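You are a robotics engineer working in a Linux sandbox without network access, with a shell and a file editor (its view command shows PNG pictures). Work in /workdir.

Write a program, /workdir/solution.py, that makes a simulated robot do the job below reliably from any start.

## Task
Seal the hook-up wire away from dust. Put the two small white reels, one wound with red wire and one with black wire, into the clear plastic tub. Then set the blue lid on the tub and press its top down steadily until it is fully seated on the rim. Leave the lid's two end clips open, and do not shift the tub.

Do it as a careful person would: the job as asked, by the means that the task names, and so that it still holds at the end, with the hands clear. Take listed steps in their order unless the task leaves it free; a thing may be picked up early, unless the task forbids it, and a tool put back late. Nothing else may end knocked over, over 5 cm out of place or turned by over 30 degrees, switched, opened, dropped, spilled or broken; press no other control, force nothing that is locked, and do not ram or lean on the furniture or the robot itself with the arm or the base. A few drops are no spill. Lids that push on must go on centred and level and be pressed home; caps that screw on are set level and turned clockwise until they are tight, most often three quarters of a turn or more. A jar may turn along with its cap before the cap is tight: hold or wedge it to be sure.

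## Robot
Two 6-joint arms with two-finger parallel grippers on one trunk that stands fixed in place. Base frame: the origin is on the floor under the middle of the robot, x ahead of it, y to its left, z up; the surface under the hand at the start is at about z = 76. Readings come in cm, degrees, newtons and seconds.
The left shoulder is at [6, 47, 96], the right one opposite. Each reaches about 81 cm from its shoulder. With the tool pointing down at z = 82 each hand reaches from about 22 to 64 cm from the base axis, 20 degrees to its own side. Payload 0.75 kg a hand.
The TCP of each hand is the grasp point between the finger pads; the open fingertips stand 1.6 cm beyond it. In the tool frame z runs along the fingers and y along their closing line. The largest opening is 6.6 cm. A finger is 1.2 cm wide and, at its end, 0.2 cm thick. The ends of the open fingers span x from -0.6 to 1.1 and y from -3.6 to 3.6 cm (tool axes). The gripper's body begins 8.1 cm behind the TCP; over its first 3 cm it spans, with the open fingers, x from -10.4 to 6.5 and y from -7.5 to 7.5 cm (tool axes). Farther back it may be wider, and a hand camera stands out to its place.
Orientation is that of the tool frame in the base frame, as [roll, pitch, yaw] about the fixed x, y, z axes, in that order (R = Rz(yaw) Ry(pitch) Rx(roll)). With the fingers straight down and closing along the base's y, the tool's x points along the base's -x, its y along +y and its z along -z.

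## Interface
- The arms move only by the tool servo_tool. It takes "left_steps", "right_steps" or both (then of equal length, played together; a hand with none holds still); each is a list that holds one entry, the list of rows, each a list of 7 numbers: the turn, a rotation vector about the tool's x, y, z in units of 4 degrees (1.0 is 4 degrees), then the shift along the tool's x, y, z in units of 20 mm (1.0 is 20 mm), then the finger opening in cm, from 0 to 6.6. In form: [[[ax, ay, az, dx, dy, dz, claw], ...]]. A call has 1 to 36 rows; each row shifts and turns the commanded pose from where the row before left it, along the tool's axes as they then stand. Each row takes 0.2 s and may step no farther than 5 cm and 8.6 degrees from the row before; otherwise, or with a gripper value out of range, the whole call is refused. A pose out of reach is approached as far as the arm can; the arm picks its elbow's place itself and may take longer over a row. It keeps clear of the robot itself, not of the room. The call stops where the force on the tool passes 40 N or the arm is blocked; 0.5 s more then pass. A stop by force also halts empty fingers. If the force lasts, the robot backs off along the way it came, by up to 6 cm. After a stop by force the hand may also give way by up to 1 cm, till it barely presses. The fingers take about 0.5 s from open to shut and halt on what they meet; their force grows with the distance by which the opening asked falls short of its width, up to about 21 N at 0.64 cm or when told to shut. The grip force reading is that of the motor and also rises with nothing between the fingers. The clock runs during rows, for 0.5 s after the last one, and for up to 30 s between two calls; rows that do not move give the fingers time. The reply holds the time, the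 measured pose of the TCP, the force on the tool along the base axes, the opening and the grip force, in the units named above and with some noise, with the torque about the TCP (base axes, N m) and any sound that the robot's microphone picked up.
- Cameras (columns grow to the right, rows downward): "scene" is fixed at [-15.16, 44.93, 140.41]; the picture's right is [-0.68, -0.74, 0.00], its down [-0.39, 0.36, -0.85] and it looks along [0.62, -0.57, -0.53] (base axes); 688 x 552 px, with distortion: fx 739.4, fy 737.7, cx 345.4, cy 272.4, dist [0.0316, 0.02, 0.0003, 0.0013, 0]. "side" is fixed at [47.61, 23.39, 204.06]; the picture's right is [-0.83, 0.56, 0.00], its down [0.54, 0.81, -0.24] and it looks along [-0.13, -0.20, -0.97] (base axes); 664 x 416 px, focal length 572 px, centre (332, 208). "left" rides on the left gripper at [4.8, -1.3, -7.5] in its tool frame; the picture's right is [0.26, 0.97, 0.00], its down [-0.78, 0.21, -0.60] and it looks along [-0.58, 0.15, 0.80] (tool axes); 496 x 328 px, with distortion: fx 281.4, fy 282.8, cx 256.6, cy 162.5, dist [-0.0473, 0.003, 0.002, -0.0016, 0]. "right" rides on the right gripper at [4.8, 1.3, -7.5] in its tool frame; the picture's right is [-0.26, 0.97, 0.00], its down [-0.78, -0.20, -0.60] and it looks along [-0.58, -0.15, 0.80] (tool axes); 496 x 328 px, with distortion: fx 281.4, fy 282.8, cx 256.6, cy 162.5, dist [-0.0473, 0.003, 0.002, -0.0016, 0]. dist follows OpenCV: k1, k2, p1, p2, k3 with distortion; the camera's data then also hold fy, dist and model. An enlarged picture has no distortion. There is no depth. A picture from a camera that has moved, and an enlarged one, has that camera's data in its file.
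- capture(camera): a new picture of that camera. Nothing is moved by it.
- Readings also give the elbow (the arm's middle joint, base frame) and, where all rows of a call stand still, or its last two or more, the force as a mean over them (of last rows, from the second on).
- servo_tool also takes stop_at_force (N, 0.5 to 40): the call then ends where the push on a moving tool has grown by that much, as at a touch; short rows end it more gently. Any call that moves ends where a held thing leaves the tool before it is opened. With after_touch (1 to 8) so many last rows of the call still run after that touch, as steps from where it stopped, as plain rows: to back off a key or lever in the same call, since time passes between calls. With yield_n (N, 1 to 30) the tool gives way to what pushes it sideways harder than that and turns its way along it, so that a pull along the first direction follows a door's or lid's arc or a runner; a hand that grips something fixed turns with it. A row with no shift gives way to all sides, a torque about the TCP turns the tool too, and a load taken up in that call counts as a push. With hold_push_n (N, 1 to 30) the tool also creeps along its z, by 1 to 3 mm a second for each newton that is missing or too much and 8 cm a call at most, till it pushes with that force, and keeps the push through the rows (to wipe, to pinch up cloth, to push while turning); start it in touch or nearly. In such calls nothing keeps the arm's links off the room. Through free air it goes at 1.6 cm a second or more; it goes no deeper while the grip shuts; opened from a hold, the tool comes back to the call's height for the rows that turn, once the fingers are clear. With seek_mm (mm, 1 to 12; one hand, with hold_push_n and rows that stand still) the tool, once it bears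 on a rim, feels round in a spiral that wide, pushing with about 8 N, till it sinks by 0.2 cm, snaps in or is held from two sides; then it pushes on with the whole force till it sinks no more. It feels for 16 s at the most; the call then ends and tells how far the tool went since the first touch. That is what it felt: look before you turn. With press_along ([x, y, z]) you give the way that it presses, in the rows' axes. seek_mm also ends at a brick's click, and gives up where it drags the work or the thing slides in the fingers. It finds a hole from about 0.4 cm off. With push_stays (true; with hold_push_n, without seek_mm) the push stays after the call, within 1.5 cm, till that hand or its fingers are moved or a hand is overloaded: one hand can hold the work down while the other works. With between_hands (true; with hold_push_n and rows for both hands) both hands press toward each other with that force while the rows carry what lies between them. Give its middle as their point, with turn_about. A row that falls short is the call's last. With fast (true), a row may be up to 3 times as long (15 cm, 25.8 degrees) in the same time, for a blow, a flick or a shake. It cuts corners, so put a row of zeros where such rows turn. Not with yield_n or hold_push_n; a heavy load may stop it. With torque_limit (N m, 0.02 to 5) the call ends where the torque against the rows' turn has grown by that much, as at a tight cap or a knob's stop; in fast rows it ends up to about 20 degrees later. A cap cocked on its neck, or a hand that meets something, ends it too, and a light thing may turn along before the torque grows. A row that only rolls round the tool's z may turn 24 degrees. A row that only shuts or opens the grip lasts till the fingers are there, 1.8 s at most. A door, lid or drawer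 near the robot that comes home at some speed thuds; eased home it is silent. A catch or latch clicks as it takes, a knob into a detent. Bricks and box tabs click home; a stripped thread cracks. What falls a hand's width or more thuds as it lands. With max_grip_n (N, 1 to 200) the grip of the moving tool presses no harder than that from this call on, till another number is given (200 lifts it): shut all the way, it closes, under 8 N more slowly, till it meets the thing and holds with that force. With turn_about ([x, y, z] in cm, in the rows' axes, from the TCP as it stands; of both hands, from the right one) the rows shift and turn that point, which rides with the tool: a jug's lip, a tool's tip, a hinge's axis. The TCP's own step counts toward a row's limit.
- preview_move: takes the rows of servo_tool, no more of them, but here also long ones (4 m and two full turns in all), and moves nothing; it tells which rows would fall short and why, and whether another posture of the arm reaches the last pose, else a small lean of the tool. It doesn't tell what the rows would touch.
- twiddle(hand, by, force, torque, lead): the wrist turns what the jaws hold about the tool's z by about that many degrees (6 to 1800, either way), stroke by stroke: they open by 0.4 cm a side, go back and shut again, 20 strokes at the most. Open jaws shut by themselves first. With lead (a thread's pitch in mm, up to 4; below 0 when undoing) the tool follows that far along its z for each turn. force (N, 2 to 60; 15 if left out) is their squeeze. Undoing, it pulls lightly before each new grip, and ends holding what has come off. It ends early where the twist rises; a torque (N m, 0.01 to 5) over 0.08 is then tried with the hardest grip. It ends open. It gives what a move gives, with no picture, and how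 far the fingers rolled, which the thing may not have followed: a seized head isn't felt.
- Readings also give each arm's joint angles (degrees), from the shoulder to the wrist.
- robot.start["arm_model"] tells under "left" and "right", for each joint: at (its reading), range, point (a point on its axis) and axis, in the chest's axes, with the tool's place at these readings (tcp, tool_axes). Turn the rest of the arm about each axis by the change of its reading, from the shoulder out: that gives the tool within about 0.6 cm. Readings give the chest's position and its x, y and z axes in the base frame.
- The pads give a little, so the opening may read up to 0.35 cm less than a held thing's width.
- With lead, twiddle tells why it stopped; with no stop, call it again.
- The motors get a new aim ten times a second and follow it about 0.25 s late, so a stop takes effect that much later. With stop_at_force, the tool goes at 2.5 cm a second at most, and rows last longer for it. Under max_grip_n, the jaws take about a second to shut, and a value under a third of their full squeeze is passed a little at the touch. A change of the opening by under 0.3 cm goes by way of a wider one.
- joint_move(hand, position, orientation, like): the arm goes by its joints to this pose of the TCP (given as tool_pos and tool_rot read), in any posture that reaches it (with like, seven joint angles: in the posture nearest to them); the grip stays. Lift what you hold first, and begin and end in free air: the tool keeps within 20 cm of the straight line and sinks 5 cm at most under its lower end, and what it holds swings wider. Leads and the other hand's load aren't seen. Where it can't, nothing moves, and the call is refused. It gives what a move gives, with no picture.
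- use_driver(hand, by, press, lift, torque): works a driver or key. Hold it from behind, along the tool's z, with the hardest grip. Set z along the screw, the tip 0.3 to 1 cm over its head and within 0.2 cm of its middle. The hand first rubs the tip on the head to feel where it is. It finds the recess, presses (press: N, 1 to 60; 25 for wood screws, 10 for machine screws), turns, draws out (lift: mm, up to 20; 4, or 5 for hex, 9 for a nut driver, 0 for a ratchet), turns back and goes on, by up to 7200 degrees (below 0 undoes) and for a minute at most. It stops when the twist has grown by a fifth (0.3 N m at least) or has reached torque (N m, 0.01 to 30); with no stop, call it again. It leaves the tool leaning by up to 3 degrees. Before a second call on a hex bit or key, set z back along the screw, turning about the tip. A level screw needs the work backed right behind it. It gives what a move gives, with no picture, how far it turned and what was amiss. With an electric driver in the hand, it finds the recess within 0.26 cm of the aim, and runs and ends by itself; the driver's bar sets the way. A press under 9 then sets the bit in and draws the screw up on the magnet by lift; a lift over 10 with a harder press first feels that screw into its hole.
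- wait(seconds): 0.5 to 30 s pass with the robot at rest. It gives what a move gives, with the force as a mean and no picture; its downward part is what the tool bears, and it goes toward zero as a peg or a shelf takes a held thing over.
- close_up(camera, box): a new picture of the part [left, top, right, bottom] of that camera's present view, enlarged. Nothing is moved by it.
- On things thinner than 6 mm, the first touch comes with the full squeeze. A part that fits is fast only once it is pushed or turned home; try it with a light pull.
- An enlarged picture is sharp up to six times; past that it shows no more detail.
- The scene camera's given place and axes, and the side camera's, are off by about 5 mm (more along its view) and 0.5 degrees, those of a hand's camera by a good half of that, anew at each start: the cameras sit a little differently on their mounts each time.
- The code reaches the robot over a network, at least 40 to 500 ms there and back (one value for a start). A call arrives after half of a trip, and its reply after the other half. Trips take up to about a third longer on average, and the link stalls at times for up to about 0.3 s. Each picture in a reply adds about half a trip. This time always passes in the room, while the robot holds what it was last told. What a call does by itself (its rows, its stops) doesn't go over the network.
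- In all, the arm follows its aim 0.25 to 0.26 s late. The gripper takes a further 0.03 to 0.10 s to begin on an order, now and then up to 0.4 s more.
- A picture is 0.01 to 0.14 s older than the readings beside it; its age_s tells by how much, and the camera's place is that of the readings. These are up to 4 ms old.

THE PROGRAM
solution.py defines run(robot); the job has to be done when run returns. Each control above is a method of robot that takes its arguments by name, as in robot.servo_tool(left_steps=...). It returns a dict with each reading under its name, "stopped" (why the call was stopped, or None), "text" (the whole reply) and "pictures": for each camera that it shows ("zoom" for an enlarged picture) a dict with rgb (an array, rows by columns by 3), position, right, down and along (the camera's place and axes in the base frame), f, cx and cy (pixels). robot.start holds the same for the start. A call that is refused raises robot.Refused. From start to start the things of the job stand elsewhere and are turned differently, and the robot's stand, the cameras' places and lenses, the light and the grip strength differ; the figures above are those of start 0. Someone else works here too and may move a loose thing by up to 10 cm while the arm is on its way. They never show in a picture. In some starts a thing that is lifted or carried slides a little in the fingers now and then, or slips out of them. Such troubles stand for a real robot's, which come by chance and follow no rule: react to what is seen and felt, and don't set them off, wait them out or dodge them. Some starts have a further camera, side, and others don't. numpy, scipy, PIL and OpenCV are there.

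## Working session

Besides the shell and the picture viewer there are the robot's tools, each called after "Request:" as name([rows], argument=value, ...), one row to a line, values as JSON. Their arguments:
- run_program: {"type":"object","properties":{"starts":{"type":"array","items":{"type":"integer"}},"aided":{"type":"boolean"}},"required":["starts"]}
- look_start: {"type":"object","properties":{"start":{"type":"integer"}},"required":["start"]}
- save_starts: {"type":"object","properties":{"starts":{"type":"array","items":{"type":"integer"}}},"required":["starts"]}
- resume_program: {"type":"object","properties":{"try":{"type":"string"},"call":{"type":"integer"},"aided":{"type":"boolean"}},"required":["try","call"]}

Start 0 reads:
time: 0.0
left_tool_pos: [30.79, 17.58, 109.82]
left_tool_rot: [179.5, -0.4, 179.9]
left_wrist_force: [0.1, 0.8, -0.4]
left_torque: [0.03, -0.02, 0.02]
left_opening: 6.6
left_grasp_force: 0.2
left_joint angles: [49.9, 5.9, 0.0, 75.3, 0.0, 99.4, 49.7]
left_elbow: [11.8, 40.09, 125.19]
right_tool_pos: [33.74, -10.77, 100.56]
right_tool_rot: [-179.5, -0.4, -180.0]
right_wrist_force: [0.4, 0.6, -0.6]
right_torque: [-0.05, -0.04, -0.03]
right_opening: 6.6
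right_grasp_force: 0.0
right_joint angles: [52.6, 20.1, 0.0, 73.0, 0.0, 87.6, 52.5]
right_elbow: [15.7, -34.39, 122.09]
chest position: [-0.02, -0.02, 95.99]
chest axes: [[1.0, -0.0002, 0.0], [0.0002, 1.0, 0.0], [0.0, 0.0, 1.0]]
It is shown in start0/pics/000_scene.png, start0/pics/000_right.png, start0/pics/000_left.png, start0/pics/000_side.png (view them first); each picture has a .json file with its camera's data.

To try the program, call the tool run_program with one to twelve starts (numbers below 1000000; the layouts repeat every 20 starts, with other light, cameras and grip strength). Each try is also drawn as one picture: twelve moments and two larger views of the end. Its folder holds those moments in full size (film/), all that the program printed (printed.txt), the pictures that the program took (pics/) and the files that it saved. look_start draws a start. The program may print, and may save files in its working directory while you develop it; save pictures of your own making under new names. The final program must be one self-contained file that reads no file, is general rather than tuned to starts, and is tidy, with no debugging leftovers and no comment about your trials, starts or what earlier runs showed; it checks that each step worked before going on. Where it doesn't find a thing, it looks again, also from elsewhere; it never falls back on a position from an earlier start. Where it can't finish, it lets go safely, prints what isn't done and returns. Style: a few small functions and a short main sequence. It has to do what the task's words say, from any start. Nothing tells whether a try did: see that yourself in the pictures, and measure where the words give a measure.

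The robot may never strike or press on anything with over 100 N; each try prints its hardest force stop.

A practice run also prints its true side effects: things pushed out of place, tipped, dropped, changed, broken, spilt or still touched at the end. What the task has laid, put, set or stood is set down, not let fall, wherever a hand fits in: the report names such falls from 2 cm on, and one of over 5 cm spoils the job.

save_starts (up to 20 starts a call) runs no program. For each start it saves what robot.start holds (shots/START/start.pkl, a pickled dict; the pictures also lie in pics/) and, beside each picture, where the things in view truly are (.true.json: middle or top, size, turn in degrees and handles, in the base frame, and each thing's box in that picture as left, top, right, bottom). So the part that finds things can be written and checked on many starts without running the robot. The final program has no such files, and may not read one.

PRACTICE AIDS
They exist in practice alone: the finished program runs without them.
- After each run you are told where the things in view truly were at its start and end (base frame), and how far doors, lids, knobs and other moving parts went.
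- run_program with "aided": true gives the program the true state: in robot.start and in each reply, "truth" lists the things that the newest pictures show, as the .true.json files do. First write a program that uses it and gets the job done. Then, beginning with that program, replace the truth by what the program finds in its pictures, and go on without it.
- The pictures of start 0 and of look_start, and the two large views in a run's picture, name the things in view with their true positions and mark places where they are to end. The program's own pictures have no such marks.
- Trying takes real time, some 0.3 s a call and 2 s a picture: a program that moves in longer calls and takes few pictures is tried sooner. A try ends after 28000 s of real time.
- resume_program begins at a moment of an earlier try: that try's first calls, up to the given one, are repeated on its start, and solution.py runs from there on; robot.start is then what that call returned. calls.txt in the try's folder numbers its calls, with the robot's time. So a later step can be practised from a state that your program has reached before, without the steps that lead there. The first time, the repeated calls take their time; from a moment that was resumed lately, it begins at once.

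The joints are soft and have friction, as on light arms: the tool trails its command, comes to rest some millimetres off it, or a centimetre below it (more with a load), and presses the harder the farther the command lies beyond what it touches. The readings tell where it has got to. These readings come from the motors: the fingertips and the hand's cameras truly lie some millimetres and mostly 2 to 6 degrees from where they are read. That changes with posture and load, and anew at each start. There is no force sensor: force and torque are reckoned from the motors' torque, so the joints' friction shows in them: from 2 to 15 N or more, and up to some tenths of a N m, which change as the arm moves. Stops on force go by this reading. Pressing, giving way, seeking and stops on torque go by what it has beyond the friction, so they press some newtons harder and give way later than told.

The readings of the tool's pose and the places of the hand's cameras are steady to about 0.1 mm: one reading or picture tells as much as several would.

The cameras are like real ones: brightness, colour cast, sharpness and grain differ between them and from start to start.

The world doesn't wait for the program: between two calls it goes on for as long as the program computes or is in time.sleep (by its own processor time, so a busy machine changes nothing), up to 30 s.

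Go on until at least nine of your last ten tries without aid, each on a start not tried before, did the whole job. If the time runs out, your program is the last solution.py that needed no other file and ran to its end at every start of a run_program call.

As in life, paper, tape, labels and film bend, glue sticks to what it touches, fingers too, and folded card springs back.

```bash
cd /workdir; ls -laR . | head -50; for f in start0/pics/*.json; do echo $f; cat $f; echo; done; nproc; python3 -c "import cv2, scipy, numpy; print(cv2.__version__, scipy.__version__, numpy.__version__)"; pip list 2>/dev/null
```

```text
.:
total 16
drwxr-xr-x  4 agent agent 4096 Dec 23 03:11 .
drwxr-xr-x 22 root  root  4096 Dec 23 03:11 ..
drwxr-xr-x  2 agent agent 4096 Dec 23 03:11 pics
drwxr-xr-x  3 agent agent 4096 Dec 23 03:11 start0

./pics:
total 8
drwxr-xr-x 2 agent agent 4096 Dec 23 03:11 .
drwxr-xr-x 4 agent agent 4096 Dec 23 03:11 ..

./start0:
total 12
drwxr-xr-x 3 agent agent 4096 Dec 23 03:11 .
drwxr-xr-x 4 agent agent 4096 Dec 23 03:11 ..
drwxr-xr-x 2 agent agent 4096 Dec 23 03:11 pics

./start0/pics:
total 1448
drwxr-xr-x 2 agent agent   4096 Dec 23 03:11 .
drwxr-xr-x 3 agent agent   4096 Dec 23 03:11 ..
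-rw-r--r-- 1 agent agent    272 Jan  1  1970 000_left.json
-rw-r--r-- 1 agent agent 262161 Jan  1  1970 000_left.png
-rw-r--r-- 1 agent agent    269 Jan  1  1970 000_right.json
-rw-r--r-- 1 agent agent 228101 Jan  1  1970 000_right.png
-rw-r--r-- 1 agent agent    273 Jan  1  1970 000_scene.json
-rw-r--r-- 1 agent agent 561157 Jan  1  1970 000_scene.png
-rw-r--r-- 1 agent agent    196 Jan  1  1970 000_side.json
-rw-r--r-- 1 agent agent 394360 Jan  1  1970 000_side.png
start0/pics/000_left.json
{"position": [25.95, 16.26, 117.33], "right": [-0.2546, 0.967, 0.0091], "down": [0.7797, 0.1997, 0.5935], "along": [0.5721, 0.1582, -0.8048], "f": 281.4, "cx": 256.6, "cy": 162.5, "fy": 282.8, "dist": [-0.0473, 0.003, 0.002, -0.0016, 0], "model": "radial", "age_s": 0.017}
start0/pics/000_right.json
{"position": [28.91, -9.61, 108.0], "right": [0.2545, 0.967, -0.01], "down": [0.7793, -0.199, 0.5942], "along": [0.5726, -0.159, -0.8042], "f": 281.4, "cx": 256.6, "cy": 162.5, "fy": 282.8, "dist": [-0.0473, 0.003, 0.002, -0.0016, 0], "model": "radial", "age_s": 0.017}
start0/pics/000_scene.json
{"position": [-15.16, 44.93, 140.41], "right": [-0.6763, -0.7366, 0.0], "down": [-0.3937, 0.3615, -0.8452], "along": [0.6226, -0.5716, -0.5345], "f": 739.4, "cx": 345.4, "cy": 272.4, "fy": 737.7, "dist": [0.0316, 0.02, 0.0003, 0.0013, 0], "model": "radial", "age_s": 0.078}
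start0/pics/000_side.json
{"position": [47.61, 23.39, 204.06], "right": [-0.8304, 0.5572, 0.0], "down": [0.5416, 0.8071, -0.2353], "along": [-0.1311, -0.1954, -0.9719], "f": 571.5, "cx": 332.0, "cy": 208.0, "age_s": 0.042}
2
4.12.0 1.16.1 2.3.5
```

View /workdir/start0/pics/000_scene.png

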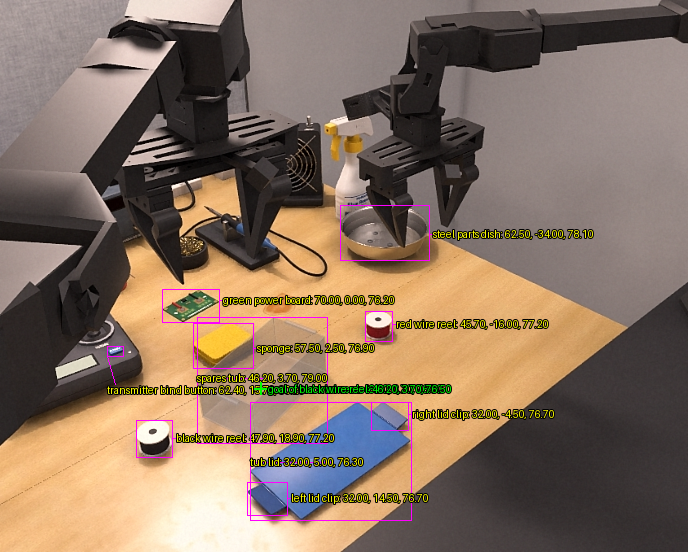

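View /workdir/start0/pics/000_right.png

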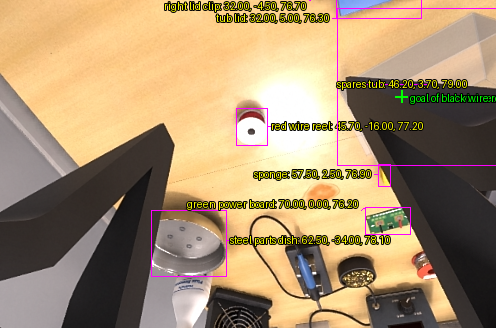

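View /workdir/start0/pics/000_left.png

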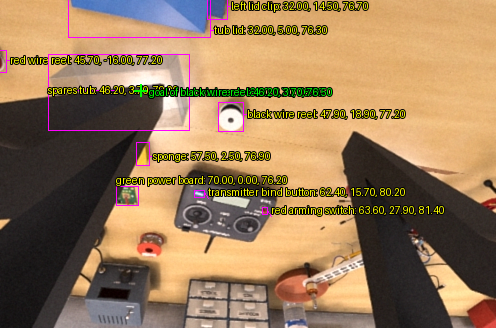

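View /workdir/start0/pics/000_side.png

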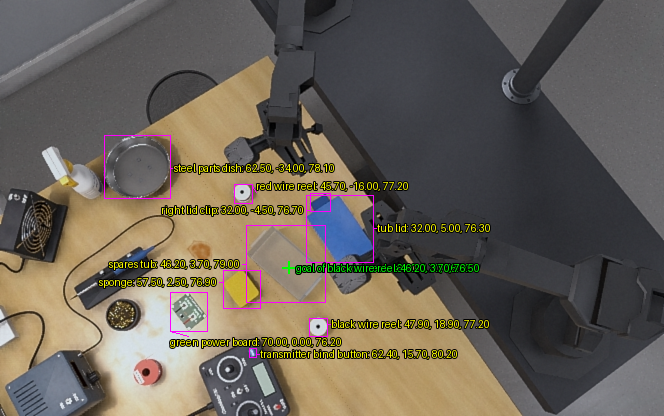

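Request:
save_starts(starts=[0,1,2,3,4,5,6,7,8,9,10,11,12,13,14,15,16,17,18,19])

```text
shots/0: start.pkl, pics/000_scene.true.json, pics/000_right.true.json, pics/000_left.true.json, pics/000_side.true.json
shots/1: start.pkl, pics/000_scene.true.json, pics/000_right.true.json, pics/000_left.true.json, pics/000_side.true.json
shots/2: start.pkl, pics/000_scene.true.json, pics/000_right.true.json, pics/000_left.true.json, pics/000_side.true.json
shots/3: start.pkl, pics/000_scene.true.json, pics/000_right.true.json, pics/000_left.true.json, pics/000_side.true.json
shots/4: start.pkl, pics/000_scene.true.json, pics/000_right.true.json, pics/000_left.true.json, pics/000_side.true.json
shots/5: start.pkl, pics/000_scene.true.json, pics/000_right.true.json, pics/000_left.true.json, pics/000_side.true.json
shots/6: start.pkl, pics/000_scene.true.json, pics/000_right.true.json, pics/000_left.true.json, pics/000_side.true.json
shots/7: start.pkl, pics/000_scene.true.json, pics/000_right.true.json, pics/000_left.true.json, pics/000_side.true.json
shots/8: start.pkl, pics/000_scene.true.json, pics/000_right.true.json, pics/000_left.true.json, pics/000_side.true.json
shots/9: start.pkl, pics/000_scene.true.json, pics/000_right.true.json, pics/000_left.true.json, pics/000_side.true.json
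shots/10: start.pkl, pics/000_scene.true.json, pics/000_right.true.json, pics/000_left.true.json, pics/000_side.true.json
shots/11: start.pkl, pics/000_scene.true.json, pics/000_right.true.json, pics/000_left.true.json, pics/000_side.true.json
shots/12: start.pkl, pics/000_scene.true.json, pics/000_right.true.json, pics/000_left.true.json, pics/000_side.true.json
shots/13: start.pkl, pics/000_scene.true.json, pics/000_right.true.json, pics/000_left.true.json, pics/000_side.true.json
shots/14: start.pkl, pics/000_scene.true.json, pics/000_right.true.json, pics/000_left.true.json, pics/000_side.true.json
shots/15: start.pkl, pics/000_scene.true.json, pics/000_right.true.json, pics/000_left.true.json, pics/000_side.true.json
shots/16: start.pkl, pics/000_scene.true.json, pics/000_right.true.json, pics/000_left.true.json, pics/000_side.true.json
shots/17: start.pkl, pics/000_scene.true.json, pics/000_right.true.json, pics/000_left.true.json, pics/000_side.true.json
shots/18: start.pkl, pics/000_scene.true.json, pics/000_right.true.json, pics/000_left.true.json, pics/000_side.true.json
shots/19: start.pkl, pics/000_scene.true.json, pics/000_right.true.json, pics/000_left.true.json, pics/000_side.true.json
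```

```bash
cd /workdir; ls shots/0 shots/0/pics; cat shots/0/pics/000_scene.true.json; echo; python3 -c "
import pickle
s=pickle.load(open('shots/0/start.pkl','rb'))
for k,v in s.items():
    if k=='pictures':
        for c,p in v.items(): print(c,{a:(b if a!='rgb' else b.shape) for a,b in p.items()})
    else: print(k,repr(v))
"
```

```text
shots/0:
pics
start.pkl

shots/0/pics:
000_left.json
000_left.png
000_left.true.json
000_right.json
000_right.png
000_right.true.json
000_scene.json
000_scene.png
000_scene.true.json
000_side.json
000_side.png
000_side.true.json
{"time_s": 0.0, "things": [{"name": "red wire reel", "centre": [45.7, -16.0, 77.2], "size": [3.8, 3.7, 2.4], "yaw": -177.0, "tilt": 0, "foot_top_z": [76.0, 78.3], "box": [365, 311, 392, 341]}, {"name": "spares tub", "centre": [46.2, 3.7, 79.0], "size": [16.6, 8.4, 6.0], "yaw": -75.0, "tilt": 0, "foot_top_z": [76.0, 82.0], "box": [197, 317, 327, 443]}, {"name": "black wire reel", "centre": [47.9, 18.9, 77.2], "size": [3.8, 3.7, 2.4], "yaw": -9.0, "tilt": 0, "foot_top_z": [76.0, 78.3], "box": [136, 420, 172, 457]}, {"name": "right lid clip", "centre": [32.0, -4.5, 76.7], "handles": [[32.0, -5.3, 76.9]], "moves": "turns", "axis": [-1.0, 0.0, 0.0], "pivot": [32.0, -3.6, 76.5], "now": 99.9, "shut_open": [0.0, 100.0], "box": [371, 402, 408, 430]}, {"name": "tub lid", "centre": [32.0, 5.0, 76.3], "size": [16.8, 9.2, 0.7], "yaw": -90.0, "tilt": 0, "foot_top_z": [76.0, 76.7], "box": [250, 402, 411, 520]}, {"name": "left lid clip", "centre": [32.0, 14.5, 76.7], "handles": [[32.0, 15.3, 76.9]], "moves": "turns", "axis": [1.0, 0.0, 0.0], "pivot": [32.0, 13.5, 76.5], "now": 99.9, "shut_open": [0.0, 100.0], "box": [247, 482, 287, 515]}, {"name": "sponge", "centre": [57.5, 2.5, 76.9], "corners": [[60.2, -0.6, 76.7], [59.8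, 5.9, 76.7], [54.8, 5.5, 77.6], [55.2, -0.9, 76.7]], "top_z": 77.8, "box": [193, 323, 253, 368]}, {"name": "transmitter bind button", "centre": [62.4, 15.7, 80.2], "handles": [[62.4, 15.7, 80.5]], "moves": "slides", "axis": [0.0, 0.0, -1.0], "now": -0.0, "shut_open": [0.0, 0.2], "box": [107, 346, 123, 356]}, {"name": "steel parts dish", "centre": [62.5, -34.0, 78.1], "size": [15.0, 14.6, 4.2], "yaw": -90.0, "tilt": 0, "foot_top_z": [76.0, 80.2], "box": [340, 205, 429, 260]}, {"name": "red arming switch", "centre": [63.6, 27.9, 81.4], "handles": [[63.5, 27.9, 81.7]], "moves": "turns", "axis": [0.14, 0.99, 0.0], "pivot": [64.1, 27.8, 80.2], "now": -22.0, "shut_open": [-22.0, 22.0]}, {"name": "green power board", "centre": [70.0, 0.0, 76.2], "size": [7.0, 5.0, 0.5], "yaw": -84.0, "tilt": 0, "foot_top_z": [76.0, 76.5], "box": [162, 289, 219, 322]}]}
stopped None
text 'time: 0.0\nleft_tool_pos: [30.79, 17.58, 109.82]\nleft_tool_rot: [179.5, -0.4, 179.9]\nleft_wrist_force: [0.1, 0.8, -0.4]\nleft_torque: [0.03, -0.02, 0.02]\nleft_opening: 6.6\nleft_grasp_force: 0.2\nleft_joint angles: [49.9, 5.9, 0.0, 75.3, 0.0, 99.4, 49.7]\nleft_elbow: [11.8, 40.09, 125.19]\nright_tool_pos: [33.74, -10.77, 100.56]\nright_tool_rot: [-179.5, -0.4, -180.0]\nright_wrist_force: [0.4, 0.6, -0.6]\nright_torque: [-0.05, -0.04, -0.03]\nright_opening: 6.6\nright_grasp_force: 0.0\nright_joint angles: [52.6, 20.1, 0.0, 73.0, 0.0, 87.6, 52.5]\nright_elbow: [15.7, -34.39, 122.09]\nchest position: [-0.02, -0.02, 95.99]\nchest axes: [[1.0, -0.0002, 0.0], [0.0002, 1.0, 0.0], [0.0, 0.0, 1.0]]'
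time 0.0
left_tool_pos [30.79, 17.58, 109.82]
left_tool_rot [179.5, -0.4, 179.9]
left_wrist_force [0.1, 0.8, -0.4]
left_torque [0.03, -0.02, 0.02]
left_opening 6.6
left_grasp_force 0.2
left_joint angles [49.9, 5.9, 0.0, 75.3, 0.0, 99.4, 49.7]
left_elbow [11.8, 40.09, 125.19]
right_tool_pos [33.74, -10.77, 100.56]
right_tool_rot [-179.5, -0.4, -180.0]
right_wrist_force [0.4, 0.6, -0.6]
right_torque [-0.05, -0.04, -0.03]
right_opening 6.6
right_grasp_force 0.0
right_joint angles [52.6, 20.1, 0.0, 73.0, 0.0, 87.6, 52.5]
right_elbow [15.7, -34.39, 122.09]
chest position [-0.02, -0.02, 95.99]
chest axes [[1.0, -0.0002, 0.0], [0.0002, 1.0, 0.0], [0.0, 0.0, 1.0]]
scene {'position': array([-15.16,  44.93, 140.41]), 'right': array([-0.6763, -0.7366,  0.    ]), 'down': array([-0.3937,  0.3615, -0.8452]), 'along': array([ 0.6226, -0.5716, -0.5345]), 'f': 739.4, 'cx': 345.4, 'cy': 272.4, 'fy': 737.7, 'dist': array([0.0316, 0.02  , 0.0003, 0.0013, 0.    ]), 'model': 'radial', 'age_s': 0.078, 'rgb': (552, 688, 3)}
right {'position': array([ 28.91,  -9.61, 108.  ]), 'right': array([ 0.2545,  0.967 , -0.01  ]), 'down': array([ 0.7793, -0.199 ,  0.5942]), 'along': array([ 0.5726, -0.159 , -0.8042]), 'f': 281.4, 'cx': 256.6, 'cy': 162.5, 'fy': 282.8, 'dist': array([-0.0473,  0.003 ,  0.002 , -0.0016,  0.    ]), 'model': 'radial', 'age_s': 0.017, 'rgb': (328, 496, 3)}
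left {'position': array([ 25.95,  16.26, 117.33]), 'right': array([-0.2546,  0.967 ,  0.0091]), 'down': array([0.7797, 0.1997, 0.5935]), 'along': array([ 0.5721,  0.1582, -0.8048]), 'f': 281.4, 'cx': 256.6, 'cy': 162.5, 'fy': 282.8, 'dist': array([-0.0473,  0.003 ,  0.002 , -0.0016,  0.    ]), 'model': 'radial', 'age_s': 0.017, 'rgb': (328, 496, 3)}
side {'position': array([ 47.61,  23.39, 204.06]), 'right': array([-0.8304,  0.5572,  0.    ]), 'down': array([ 0.5416,  0.8071, -0.2353]), 'along': array([-0.1311, -0.1954, -0.9719]), 'f': 571.5, 'cx': 332.0, 'cy': 208.0, 'age_s': 0.042, 'rgb': (416, 664, 3)}
arm_model {'left': {'at': [49.89, 5.94, 0.0, 75.3, 0.04, 99.4, 49.72], 'range': [[-175.0, 175.0], [-104.0, 70.0], [0.0, 0.0], [2.0, 178.0], [-175.0, 175.0], [-105.0, 126.0], [-175.0, 175.0]], 'point': [[6.0, 47.0, -4.8], [6.0, 47.0, 0.0], [6.0, 47.0, 0.0], [11.82, 40.1, 29.22], [24.55, 24.98, 32.27], [30.92, 17.42, 33.79], [30.84, 17.5, 23.32]], 'axis': [[0.0, 0.0, -1.0], [0.7648, 0.6442, 0.0], [0.0, 0.0, 0.0], [0.7648, 0.6442, 0.0], [-0.6367, 0.7559, -0.1524], [0.7649, 0.6442, -0.0007], [0.0076, -0.008, 0.9999]], 'slides': [False, False, False, False, False, False, False], 'tcp': [30.77, 17.58, 13.82], 'tool_axes': [[-1.0, 0.0023, 0.0068], [0.0023, 1.0, 0.008], [-0.0068, 0.008, -0.9999]]}, 'right': {'at': [52.58, 20.08, 0.0, 72.98, 0.01, 87.59, 52.48], 'range': [[-175.0, 175.0], [-104.0, 70.0], [0.0, 0.0], [2.0, 178.0], [-175.0, 175.0], [-105.0, 126.0], [-175.0, 175.0]], 'point': [[6.0, -47.0, -4.81], [6.0, -47.0, 0.0], [6.0, -47.0, 0.0], [15.66, -34.38, 26.13], [27.79, -18.52, 25.06], [33.86, -10.58, 24.53], [33.79, -10.68, 14.06]], 'axis': [[0.0, 0.0, 1.0], [-0.7942, 0.6077, 0.0], [0.0, 0.0, 0.0], [-0.7942, 0.6077, 0.0], [0.6068, 0.7931, -0.0534], [-0.7942, 0.6077, 0.0001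], [-0.007, -0.009, -0.9999]], 'slides': [False, False, False, False, False, False, False], 'tcp': [33.73, -10.76, 4.56], 'tool_axes': [[-1.0, -0.0009, 0.0062], [-0.0009, 1.0, -0.009], [-0.0062, -0.009, -0.9999]]}}
```

```bash
cd /workdir; cat > summ.py <<'E'
import pickle,json,glob,sys
for i in range(20):
    s=pickle.load(open(f'shots/{i}/start.pkl','rb'))
    T={}
    for f in glob.glob(f'shots/{i}/pics/*.true.json'):
        for t in json.load(open(f))['things']: T[t['name']]=t
    print(i,list(s['pictures']),s['left_tool_pos'],s['right_tool_pos'],s['chest position'],s['pictures']['scene']['position'],s['pictures']['scene']['f'],s['pictures']['scene']['rgb'].shape,s['pictures']['left']['f'],s['pictures']['left']['rgb'].shape, s['arm_model']['left']['point'][1])
    for n in ['red wire reel','black wire reel','spares tub','tub lid']:
        t=T.get(n)
        print('    ',n,t and (t['centre'],t['size'],t['yaw'],t['tilt'],t['foot_top_z']))
    print('    ',[(n,t['centre']) for n,t in T.items() if n not in ['red wire reel','black wire reel','spares tub','tub lid']])
E
python3 summ.py
python3 -c "
from PIL import Image
for k in range(4):
    W=Image.new('RGB',(688*3,552*2))
    for j in range(5):
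        i=k*5+j
        W.paste(Image.open(f'shots/{i}/pics/000_scene.png'),((j%3)*688,(j//3)*552))
    W.save(f'pics/scenes{k}.png')
"
```

```text
0 ['scene', 'right', 'left', 'side'] [30.79, 17.58, 109.82] [33.74, -10.77, 100.56] [-0.02, -0.02, 95.99] [-15.16  44.93 140.41] 739.4 (552, 688, 3) 281.4 (328, 496, 3) [6.0, 47.0, 0.0]
     red wire reel ([45.7, -16.0, 77.2], [3.8, 3.7, 2.4], -177.0, 0, [76.0, 78.3])
     black wire reel ([47.9, 18.9, 77.2], [3.8, 3.7, 2.4], -9.0, 0, [76.0, 78.3])
     spares tub ([46.2, 3.7, 79.0], [16.6, 8.4, 6.0], -75.0, 0, [76.0, 82.0])
     tub lid ([32.0, 5.0, 76.3], [16.8, 9.2, 0.7], -90.0, 0, [76.0, 76.7])
     [('right lid clip', [32.0, -4.5, 76.7]), ('left lid clip', [32.0, 14.5, 76.7]), ('sponge', [57.5, 2.5, 76.9]), ('transmitter bind button', [62.4, 15.7, 80.2]), ('steel parts dish', [62.5, -34.0, 78.1]), ('red arming switch', [63.6, 27.9, 81.4]), ('green power board', [70.0, 0.0, 76.2])]
1 ['scene', 'right', 'left', 'side'] [37.27, 19.03, 100.63] [32.65, -13.76, 105.79] [0.01, -0.01, 95.99] [ 77.9   10.97 149.49] 739.4 (552, 688, 3) 281.4 (328, 496, 3) [6.0, 47.0, 0.0]
     red wire reel ([42.2, -11.8, 77.2], [3.8, 3.7, 2.4], 175.0, 0, [76.0, 78.3])
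     black wire reel ([33.8, 16.4, 77.2], [3.8, 3.7, 2.4], 165.0, 0, [76.0, 78.3])
     spares tub ([45.0, 0.0, 79.0], [16.6, 8.4, 6.0], -90.0, 0, [76.0, 82.0])
     tub lid ([32.0, 0.0, 76.3], [16.8, 9.2, 0.7], -90.0, 0, [76.0, 76.7])
     [('left lid clip', [32.0, 9.5, 76.7]), ('right lid clip', [32.0, -9.5, 76.7]), ('fourth propeller nut', [55.5, 37.8, 86.9]), ('fourth motor', [55.5, 37.8, 83.4]), ('red arming switch', [63.6, 22.9, 81.4]), ('transmitter bind button', [62.4, 10.7, 80.2]), ('throttle stick', [68.1, 21.0, 81.9]), ('transmitter power switch', [68.3, 16.0, 81.4]), ('yaw stick', [68.1, 10.9, 82.3]), ('sponge', [57.5, -2.5, 76.9]), ('radio transmitter', [71.9, 15.5, 78.3]), ('jumper pins', [63.6, 39.9, 76.1])]
2 ['scene', 'right', 'left', 'side'] [32.53, 13.95, 104.01] [28.06, -7.28, 106.35] [-0.01, -0.01, 95.98] [ 85.49  15.91 148.35] 710.1 (552, 688, 3) 281.4 (328, 496, 3) [6.0, 47.0, 0.0]
     red wire reel ([45.7, -17.8, 77.2], [3.8, 3.7, 2.4], -17.0, 0, [76.0, 78.3])
     black wire reel ([30.3, 19.8, 77.2], [3.8, 3.7, 2.4], 77.0, 0, [76.0, 78.3])
     spares tub ([46.5, 7.6, 79.0], [16.6, 8.4, 6.0], -179.0, 0, [76.0, 82.0])
     tub lid ([32.0, 0.0, 76.3], [16.8, 9.2, 0.7], -90.0, 0, [76.0, 76.7])
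     [('left lid clip', [32.0, 9.5, 76.7]), ('right lid clip', [32.0, -9.5, 76.7]), ('transmitter bind button', [62.4, 10.7, 80.2]), ('fourth motor', [55.5, 37.8, 83.4]), ('red arming switch', [63.6, 22.9, 81.4]), ('sponge', [57.5, -2.5, 76.9]), ('yaw stick', [68.1, 10.9, 82.3]), ('transmitter power switch', [68.3, 16.0, 81.4]), ('throttle stick', [68.1, 21.0, 81.9]), ('radio transmitter', [71.9, 15.5, 78.3])]
3 ['scene', 'right', 'left', 'side'] [31.05, 17.09, 106.64] [34.16, -9.49, 104.22] [-0.0, 0.01, 95.98] [ 82.67 -23.12 142.73] 729.8 (552, 688, 3) 281.4 (328, 496, 3) [6.0, 47.0, 0.0]
     red wire reel ([35.2, -17.3, 77.2], [3.8, 3.7, 2.4], 180.0, 0, [76.0, 78.3])
     black wire reel ([43.3, 20.2, 77.2], [3.8, 3.7, 2.4], 82.0, 0, [76.0, 78.3])
     spares tub ([46.1, 7.6, 79.0], [16.6, 8.4, 6.0], 104.0, 0, [76.0, 82.0])
     tub lid ([32.0, 5.0, 76.3], [16.8, 9.2, 0.7], -90.0, 0, [76.0, 76.7])
     [('right lid clip', [32.0, -4.5, 76.7]), ('left lid clip', [32.0, 14.5, 76.7]), ('sponge', [57.5, 2.5, 76.9]), ('transmitter bind button', [62.4, 15.7, 80.2]), ('fourth motor', [55.5, 42.8, 83.4]), ('red arming switch', [63.6, 27.9, 81.4]), ('yaw stick', [68.1, 15.9, 82.3])]
4 ['scene', 'right', 'left', 'side'] [34.17, 9.24, 100.51] [30.39, -18.2, 111.63] [0.0, -0.0, 95.99] [ 88.1  -30.01 130.8 ] 694.3 (552, 688, 3) 281.4 (328, 496, 3) [6.0, 47.0, 0.0]
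     red wire reel ([42.9, -17.4, 77.2], [3.8, 3.7, 2.4], 91.0, 0, [76.0, 78.3])
     black wire reel ([37.5, 10.2, 77.2], [3.8, 3.7, 2.4], 66.0, 0, [76.0, 78.3])
     spares tub ([47.3, -3.2, 79.0], [16.6, 8.4, 6.0], -83.0, 0, [76.0, 82.0])
     tub lid ([32.0, -5.0, 76.3], [16.8, 9.2, 0.7], -90.0, 0, [76.0, 76.7])
     [('left lid clip', [32.0, 4.5, 76.7]), ('right lid clip', [32.0, -14.5, 76.7]), ('fourth propeller nut', [55.5, 32.8, 86.9]), ('transmitter bind button', [62.4, 5.7, 80.2]), ('fourth motor', [55.5, 32.8, 83.4]), ('red arming switch', [63.6, 17.9, 81.4]), ('sponge', [57.5, -7.5, 76.9]), ('yaw stick', [68.1, 5.9, 82.3]), ('transmitter power switch', [68.3, 11.0, 81.4]), ('throttle stick', [68.1, 16.0, 81.9]), ('radio transmitter', [71.9, 10.5, 78.3])]
5 ['scene', 'right', 'left', 'side'] [31.34, 16.62, 104.71] [28.19, -6.65, 105.03] [0.01, 0.01, 95.97] [ 70.75  60.54 177.72] 739.4 (552, 688, 3) 281.4 (328, 496, 3) [6.0, 47.0, 0.0]
     red wire reel ([35.5, -8.2, 77.2], [3.8, 3.7, 2.4], 123.0, 0, [76.0, 78.3])
     black wire reel ([37.8, 18.3, 77.2], [3.8, 3.7, 2.4], -17.0, 0, [76.0, 78.3])
     spares tub ([46.3, 3.8, 79.0], [16.6, 8.4, 6.0], -89.0, 0, [76.0, 82.0])
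     tub lid ([32.0, 5.0, 76.3], [16.8, 9.2, 0.7], -90.0, 0, [76.0, 76.7])
     [('left lid clip', [32.0, 14.5, 76.7]), ('right lid clip', [32.0, -4.5, 76.7]), ('transmitter bind button', [62.4, 15.7, 80.2]), ('sponge', [57.5, 2.5, 76.9]), ('red arming switch', [63.6, 27.9, 81.4]), ('yaw stick', [68.1, 15.9, 82.3]), ('transmitter power switch', [68.3, 21.0, 81.4]), ('throttle stick', [68.1, 26.0, 81.9])]
6 ['scene', 'right', 'left', 'side'] [36.59, 20.35, 103.82] [33.26, -12.16, 102.84] [-0.01, 0.0, 96.01] [105.66 -41.36 165.63] 739.4 (552, 688, 3) 281.4 (328, 496, 3) [6.0, 47.0, 0.0]
     red wire reel ([45.5, -14.7, 77.2], [3.8, 3.7, 2.4], 141.0, 0, [76.0, 78.3])
     black wire reel ([36.0, 20.4, 77.2], [3.8, 3.7, 2.4], 89.0, 0, [76.0, 78.3])
     spares tub ([45.0, 5.0, 79.0], [16.6, 8.4, 6.0], -90.0, 0, [76.0, 82.0])
     tub lid ([32.0, 5.0, 76.3], [16.8, 9.2, 0.7], -90.0, 0, [76.0, 76.7])
     [('right lid clip', [32.0, -4.5, 76.7]), ('left lid clip', [32.0, 14.5, 76.7]), ('fourth propeller nut', [55.5, 42.8, 86.9]), ('transmitter bind button', [62.4, 15.7, 80.2]), ('red arming switch', [63.6, 27.9, 81.4]), ('fourth motor', [55.5, 42.8, 83.4]), ('sponge', [57.5, 2.5, 76.9]), ('yaw stick', [68.1, 15.9, 82.3]), ('throttle stick', [68.1, 26.0, 81.9]), ('transmitter power switch', [68.3, 20.9, 81.4]), ('radio transmitter', [71.9, 20.4, 78.3]), ('steel parts dish', [62.5, -34.0, 78.1])]
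7 ['scene', 'right', 'left', 'side'] [26.58, 11.59, 106.87] [34.02, -9.67, 100.54] [0.01, 0.0, 96.02] [ 86.85 -20.04 140.76] 687.8 (552, 688, 3) 281.4 (328, 496, 3) [6.0, 47.0, 0.0]
     red wire reel ([46.0, -14.4, 77.2], [3.8, 3.7, 2.4], -90.0, 0, [76.0, 78.3])
     black wire reel ([42.1, 17.0, 77.2], [3.8, 3.7, 2.4], -91.0, 0, [76.0, 78.3])
     spares tub ([47.8, 3.6, 79.0], [16.6, 8.4, 6.0], 87.0, 0, [76.0, 82.0])
     tub lid ([32.0, 5.0, 76.3], [16.8, 9.2, 0.7], -90.0, 0, [76.0, 76.7])
     [('right lid clip', [32.0, -4.5, 76.7]), ('left lid clip', [32.0, 14.5, 76.7]), ('sponge', [57.5, 2.5, 76.9]), ('transmitter bind button', [62.4, 15.7, 80.2]), ('steel parts dish', [62.5, -34.0, 78.1]), ('green power board', [70.0, 0.0, 76.2])]
8 ['scene', 'right', 'left', 'side'] [31.7, 44.39, 104.37] [39.59, -47.02, 103.68] [-0.01, -0.0, 96.01] [136.37  -4.59 148.62] 449.2 (552, 688, 3) 281.4 (328, 496, 3) [6.0, 47.0, 0.0]
     red wire reel ([68.3, 44.4, 77.2], [3.8, 3.7, 2.4], -48.0, 0, [76.0, 78.3])
     black wire reel ([45.3, 76.2, 77.2], [3.8, 3.7, 2.4], 83.0, 0, [76.0, 78.3])
     spares tub ([61.3, 59.5, 79.0], [16.6, 8.4, 6.0], 134.0, 0, [76.0, 82.0])
     tub lid ([47.4, 54.4, 76.3], [16.8, 9.2, 0.7], -45.0, 0, [76.0, 76.7])
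     [('left lid clip', [40.7, 61.2, 76.7]), ('right lid clip', [54.1, 47.7, 76.7])]
9 ['scene', 'right', 'left', 'side'] [29.91, 18.91, 110.5] [27.81, -8.3, 107.71] [-0.0, -0.01, 96.01] [ 32.59  58.02 144.84] 702.9 (552, 688, 3) 281.4 (328, 496, 3) [6.0, 47.0, 0.0]
     red wire reel ([38.8, -12.6, 77.2], [3.8, 3.7, 2.4], -132.0, 0, [76.0, 78.3])
     black wire reel ([39.9, 19.7, 77.2], [3.8, 3.7, 2.4], 47.0, 0, [76.0, 78.3])
     spares tub ([45.8, 5.7, 79.0], [16.6, 8.4, 6.0], -92.0, 0, [76.0, 82.0])
     tub lid ([32.0, 5.0, 76.3], [16.8, 9.2, 0.7], -90.0, 0, [76.0, 76.7])
     [('right lid clip', [32.0, -4.5, 76.7]), ('left lid clip', [32.0, 14.5, 76.7]), ('fourth propeller nut', [55.5, 42.8, 86.9]), ('sponge', [57.5, 2.5, 76.9]), ('fourth motor', [55.5, 42.8, 83.4]), ('transmitter bind button', [62.4, 15.7, 80.2])]
10 ['scene', 'right', 'left', 'side'] [33.33, 11.97, 100.57] [32.02, -15.12, 104.3] [-0.0, -0.0, 96.0] [ 78.84 -41.61 139.38] 673.1 (552, 688, 3) 281.4 (328, 496, 3) [6.0, 47.0, 0.0]
     red wire reel ([42.5, -21.9, 77.2], [3.8, 3.7, 2.4], -91.0, 0, [76.0, 78.3])
     black wire reel ([41.7, 17.9, 77.2], [3.8, 3.7, 2.4], -93.0, 0, [76.0, 78.3])
     spares tub ([47.8, 2.0, 79.0], [16.6, 8.4, 6.0], 99.0, 0, [76.0, 82.0])
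     tub lid ([32.0, 5.0, 76.3], [16.8, 9.2, 0.7], -90.0, 0, [76.0, 76.7])
     [('left lid clip', [32.0, 14.5, 76.7]), ('right lid clip', [32.0, -4.5, 76.7]), ('sponge', [57.5, 2.5, 76.9]), ('transmitter bind button', [62.4, 15.7, 80.2]), ('red arming switch', [63.6, 27.9, 81.4]), ('yaw stick', [68.1, 15.9, 82.3]), ('fourth propeller nut', [55.5, 42.8, 86.9]), ('transmitter power switch', [68.3, 20.9, 81.4]), ('fourth motor', [55.5, 42.8, 83.4]), ('throttle stick', [68.1, 26.0, 81.9]), ('radio transmitter', [71.9, 20.4, 78.3])]
11 ['scene', 'right', 'left', 'side'] [28.09, 7.19, 107.05] [40.01, -23.78, 103.84] [-0.0, 0.01, 96.0] [ 87.44   2.84 143.31] 711.7 (552, 688, 3) 281.4 (328, 496, 3) [6.0, 47.0, 0.0]
     red wire reel ([34.3, -17.9, 77.2], [3.8, 3.7, 2.4], -63.0, 0, [76.0, 78.3])
     black wire reel ([47.4, 10.5, 77.2], [3.8, 3.7, 2.4], -114.0, 0, [76.0, 78.3])
     spares tub ([47.3, -9.4, 79.0], [16.6, 8.4, 6.0], 77.0, 0, [76.0, 82.0])
     tub lid ([32.0, -5.0, 76.3], [16.8, 9.2, 0.7], -90.0, 0, [76.0, 76.7])
     [('right lid clip', [32.0, -14.5, 76.7]), ('left lid clip', [32.0, 4.5, 76.7]), ('sponge', [57.5, -7.5, 76.9]), ('steel parts dish', [62.5, -44.0, 78.1]), ('flux remover spray trigger', [74.2, -43.8, 91.0]), ('fourth propeller nut', [55.5, 32.8, 86.9]), ('green power board', [70.0, -10.0, 76.2]), ('transmitter bind button', [62.4, 5.7, 80.2]), ('soldering iron', [78.8, -25.5, 80.4]), ('fourth motor', [55.5, 32.8, 83.4]), ('red arming switch', [63.6, 17.9, 81.4])]
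12 ['scene', 'right', 'left', 'side'] [32.3, 14.72, 104.12] [33.88, -10.25, 100.51] [-0.0, -0.01, 96.0] [ 89.88  -4.48 137.21] 739.4 (552, 688, 3) 281.4 (328, 496, 3) [6.0, 47.0, 0.0]
     red wire reel ([38.2, -18.6, 77.2], [3.8, 3.7, 2.4], -150.0, 0, [76.0, 78.3])
     black wire reel ([42.1, 16.8, 77.2], [3.8, 3.7, 2.4], -5.0, 0, [76.0, 78.3])
     spares tub ([45.0, 5.0, 79.0], [16.6, 8.4, 6.0], -90.0, 0, [76.0, 82.0])
     tub lid ([32.0, 5.0, 76.3], [16.8, 9.2, 0.7], -90.0, 0, [76.0, 76.7])
     [('right lid clip', [32.0, -4.5, 76.7]), ('left lid clip', [32.0, 14.5, 76.7]), ('sponge', [57.5, 2.5, 76.9]), ('transmitter bind button', [62.4, 15.7, 80.2]), ('red arming switch', [63.6, 27.9, 81.4]), ('yaw stick', [68.1, 15.9, 82.3]), ('transmitter power switch', [68.3, 21.0, 81.4]), ('throttle stick', [68.1, 26.0, 81.9]), ('steel parts dish', [62.5, -34.0, 78.1]), ('radio transmitter', [71.9, 20.5, 78.3]), ('green power board', [70.0, 0.0, 76.2])]
13 ['scene', 'right', 'left', 'side'] [28.7, 20.74, 113.58] [34.84, -6.38, 100.41] [-0.0, -0.0, 96.02] [ 96.3  -13.55 131.6 ] 699.9 (552, 688, 3) 281.4 (328, 496, 3) [6.0, 47.0, 0.0]
     red wire reel ([35.8, -14.5, 77.2], [3.8, 3.7, 2.4], 49.0, 0, [76.0, 78.3])
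     black wire reel ([43.0, 22.3, 77.2], [3.8, 3.7, 2.4], -80.0, 0, [76.0, 78.3])
     spares tub ([48.2, 7.2, 79.0], [16.6, 8.4, 6.0], -95.0, 0, [76.0, 82.0])
     tub lid ([37.0, 10.0, 76.3], [16.8, 9.2, 0.7], -90.0, 0, [76.0, 76.7])
     [('right lid clip', [37.0, 0.5, 76.7]), ('left lid clip', [37.0, 19.5, 76.7]), ('sponge', [62.5, 7.5, 76.9])]
14 ['scene', 'right', 'left', 'side'] [27.36, 9.8, 107.56] [31.22, -16.75, 104.62] [0.01, 0.01, 96.03] [ 81.4  -18.63 152.13] 650.4 (552, 688, 3) 281.4 (328, 496, 3) [6.0, 47.0, 0.0]
     red wire reel ([41.0, -15.6, 77.2], [3.8, 3.7, 2.4], -107.0, 0, [76.0, 78.3])
     black wire reel ([51.4, 16.8, 77.2], [3.8, 3.7, 2.4], 146.0, 0, [76.0, 78.3])
     spares tub ([52.0, -6.2, 79.0], [16.6, 8.4, 6.0], 96.0, 0, [76.0, 82.0])
     tub lid ([37.0, 0.0, 76.3], [16.8, 9.2, 0.7], -90.0, 0, [76.0, 76.7])
     [('right lid clip', [37.0, -9.5, 76.7]), ('left lid clip', [37.0, 9.5, 76.7]), ('sponge', [62.5, -2.5, 76.9])]
15 ['scene', 'right', 'left', 'side'] [31.66, 15.83, 105.64] [28.33, -6.12, 105.82] [0.01, -0.01, 95.99] [ 89.58 -18.42 139.63] 714.7 (552, 688, 3) 281.4 (328, 496, 3) [6.0, 47.0, 0.0]
     red wire reel ([42.5, -20.6, 77.2], [3.8, 3.7, 2.4], 117.0, 0, [76.0, 78.3])
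     black wire reel ([32.4, 16.1, 77.2], [3.8, 3.7, 2.4], -60.0, 0, [76.0, 78.3])
     spares tub ([45.3, 10.2, 79.0], [16.6, 8.4, 6.0], -105.0, 0, [76.0, 82.0])
     tub lid ([32.0, 0.0, 76.3], [16.8, 9.2, 0.7], -90.0, 0, [76.0, 76.7])
     [('left lid clip', [32.0, 9.5, 76.7]), ('right lid clip', [32.0, -9.5, 76.7]), ('fourth propeller nut', [55.5, 37.8, 86.9]), ('fourth motor', [55.5, 37.8, 83.4]), ('transmitter bind button', [62.4, 10.7, 80.2]), ('red arming switch', [63.6, 22.9, 81.4]), ('sponge', [57.5, -2.5, 76.9]), ('yaw stick', [68.1, 10.9, 82.3]), ('throttle stick', [68.1, 21.0, 81.9]), ('transmitter power switch', [68.3, 16.0, 81.4])]
16 ['scene', 'right', 'left', 'side'] [30.82, 17.46, 107.23] [34.8, -6.38, 103.76] [-0.0, 0.01, 95.99] [ 87.78 -10.06 147.2 ] 709.3 (552, 688, 3) 281.4 (328, 496, 3) [6.0, 47.0, 0.0]
     red wire reel ([46.3, -19.0, 77.2], [3.8, 3.7, 2.4], -109.0, 0, [76.0, 78.3])
     black wire reel ([32.2, 18.4, 77.2], [3.8, 3.7, 2.4], 152.0, 0, [76.0, 78.3])
     spares tub ([44.2, 8.5, 79.0], [16.6, 8.4, 6.0], 76.0, 0, [76.0, 82.0])
     tub lid ([32.0, 5.0, 76.3], [16.8, 9.2, 0.7], -90.0, 0, [76.0, 76.7])
     [('right lid clip', [32.0, -4.5, 76.7]), ('left lid clip', [32.0, 14.5, 76.7]), ('sponge', [57.5, 2.5, 76.9]), ('transmitter bind button', [62.4, 15.7, 80.2]), ('fourth motor', [55.5, 42.8, 83.4]), ('red arming switch', [63.6, 27.9, 81.4]), ('yaw stick', [68.1, 15.9, 82.3])]
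17 ['scene', 'right', 'left', 'side'] [37.28, 18.98, 100.57] [33.6, -11.24, 100.55] [0.0, 0.01, 96.0] [ 92.26 -11.73 135.49] 739.4 (552, 688, 3) 281.4 (328, 496, 3) [6.0, 47.0, 0.0]
     red wire reel ([42.2, -18.4, 77.2], [3.8, 3.7, 2.4], -98.0, 0, [76.0, 78.3])
     black wire reel ([34.4, 17.9, 77.2], [3.8, 3.7, 2.4], -171.0, 0, [76.0, 78.3])
     spares tub ([45.0, 5.0, 79.0], [16.6, 8.4, 6.0], -90.0, 0, [76.0, 82.0])
     tub lid ([32.0, 5.0, 76.3], [16.8, 9.2, 0.7], -90.0, 0, [76.0, 76.7])
     [('right lid clip', [32.0, -4.5, 76.7]), ('left lid clip', [32.0, 14.5, 76.7]), ('transmitter bind button', [62.4, 15.7, 80.2]), ('fourth propeller nut', [55.5, 42.8, 86.9]), ('red arming switch', [63.6, 27.9, 81.4]), ('sponge', [57.5, 2.5, 76.9]), ('fourth motor', [55.5, 42.8, 83.4]), ('yaw stick', [68.1, 15.9, 82.3]), ('transmitter power switch', [68.3, 21.0, 81.4]), ('throttle stick', [68.1, 26.0, 81.9]), ('radio transmitter', [71.9, 20.5, 78.3]), ('steel parts dish', [62.5, -34.0, 78.1])]
18 ['scene', 'right', 'left', 'side'] [35.37, 22.36, 104.24] [34.11, -9.49, 103.26] [0.02, -0.0, 96.01] [ 76.36 -35.26 136.83] 709.6 (552, 688, 3) 281.4 (328, 496, 3) [6.0, 47.0, 0.0]
     red wire reel ([36.9, -14.0, 77.2], [3.8, 3.7, 2.4], 94.0, 0, [76.0, 78.3])
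     black wire reel ([34.9, 17.7, 77.2], [3.8, 3.7, 2.4], -48.0, 0, [76.0, 78.3])
     spares tub ([47.2, 4.9, 79.0], [16.6, 8.4, 6.0], -78.0, 0, [76.0, 82.0])
     tub lid ([32.0, 5.0, 76.3], [16.8, 9.2, 0.7], -90.0, 0, [76.0, 76.7])
     [('right lid clip', [32.0, -4.5, 76.7]), ('left lid clip', [32.0, 14.5, 76.7]), ('fourth propeller nut', [55.5, 42.8, 86.9]), ('fourth motor', [55.5, 42.8, 83.4]), ('transmitter bind button', [62.4, 15.7, 80.2]), ('red arming switch', [63.6, 27.9, 81.4]), ('sponge', [57.5, 2.5, 76.9]), ('throttle stick', [68.1, 26.0, 81.9]), ('yaw stick', [68.1, 15.9, 82.3]), ('transmitter power switch', [68.3, 21.0, 81.4]), ('radio transmitter', [71.9, 20.5, 78.3])]
19 ['scene', 'right', 'left', 'side'] [33.52, 11.5, 100.48] [32.24, -14.6, 104.18] [-0.0, -0.01, 96.0] [ 57.32  51.71 133.04] 721.4 (552, 688, 3) 281.4 (328, 496, 3) [6.0, 47.0, 0.0]
     red wire reel ([37.6, -17.2, 77.2], [3.8, 3.7, 2.4], 85.0, 0, [76.0, 78.3])
     black wire reel ([46.1, 7.1, 77.2], [3.8, 3.7, 2.4], -168.0, 0, [76.0, 78.3])
     spares tub ([46.4, -5.2, 79.0], [16.6, 8.4, 6.0], 89.0, 0, [76.0, 82.0])
     tub lid ([32.0, -5.0, 76.3], [16.8, 9.2, 0.7], -90.0, 0, [76.0, 76.7])
     [('left lid clip', [32.0, 4.5, 76.7]), ('right lid clip', [32.0, -14.5, 76.7]), ('fourth propeller nut', [55.5, 32.8, 86.9]), ('fourth motor', [55.5, 32.8, 83.4]), ('transmitter bind button', [62.4, 5.7, 80.2]), ('red arming switch', [63.6, 17.9, 81.4]), ('sponge', [57.5, -7.5, 76.9]), ('throttle stick', [68.1, 16.0, 81.9]), ('yaw stick', [68.1, 5.9, 82.3]), ('transmitter power switch', [68.3, 11.0, 81.4]), ('radio transmitter', [71.9, 10.5, 78.3])]
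```

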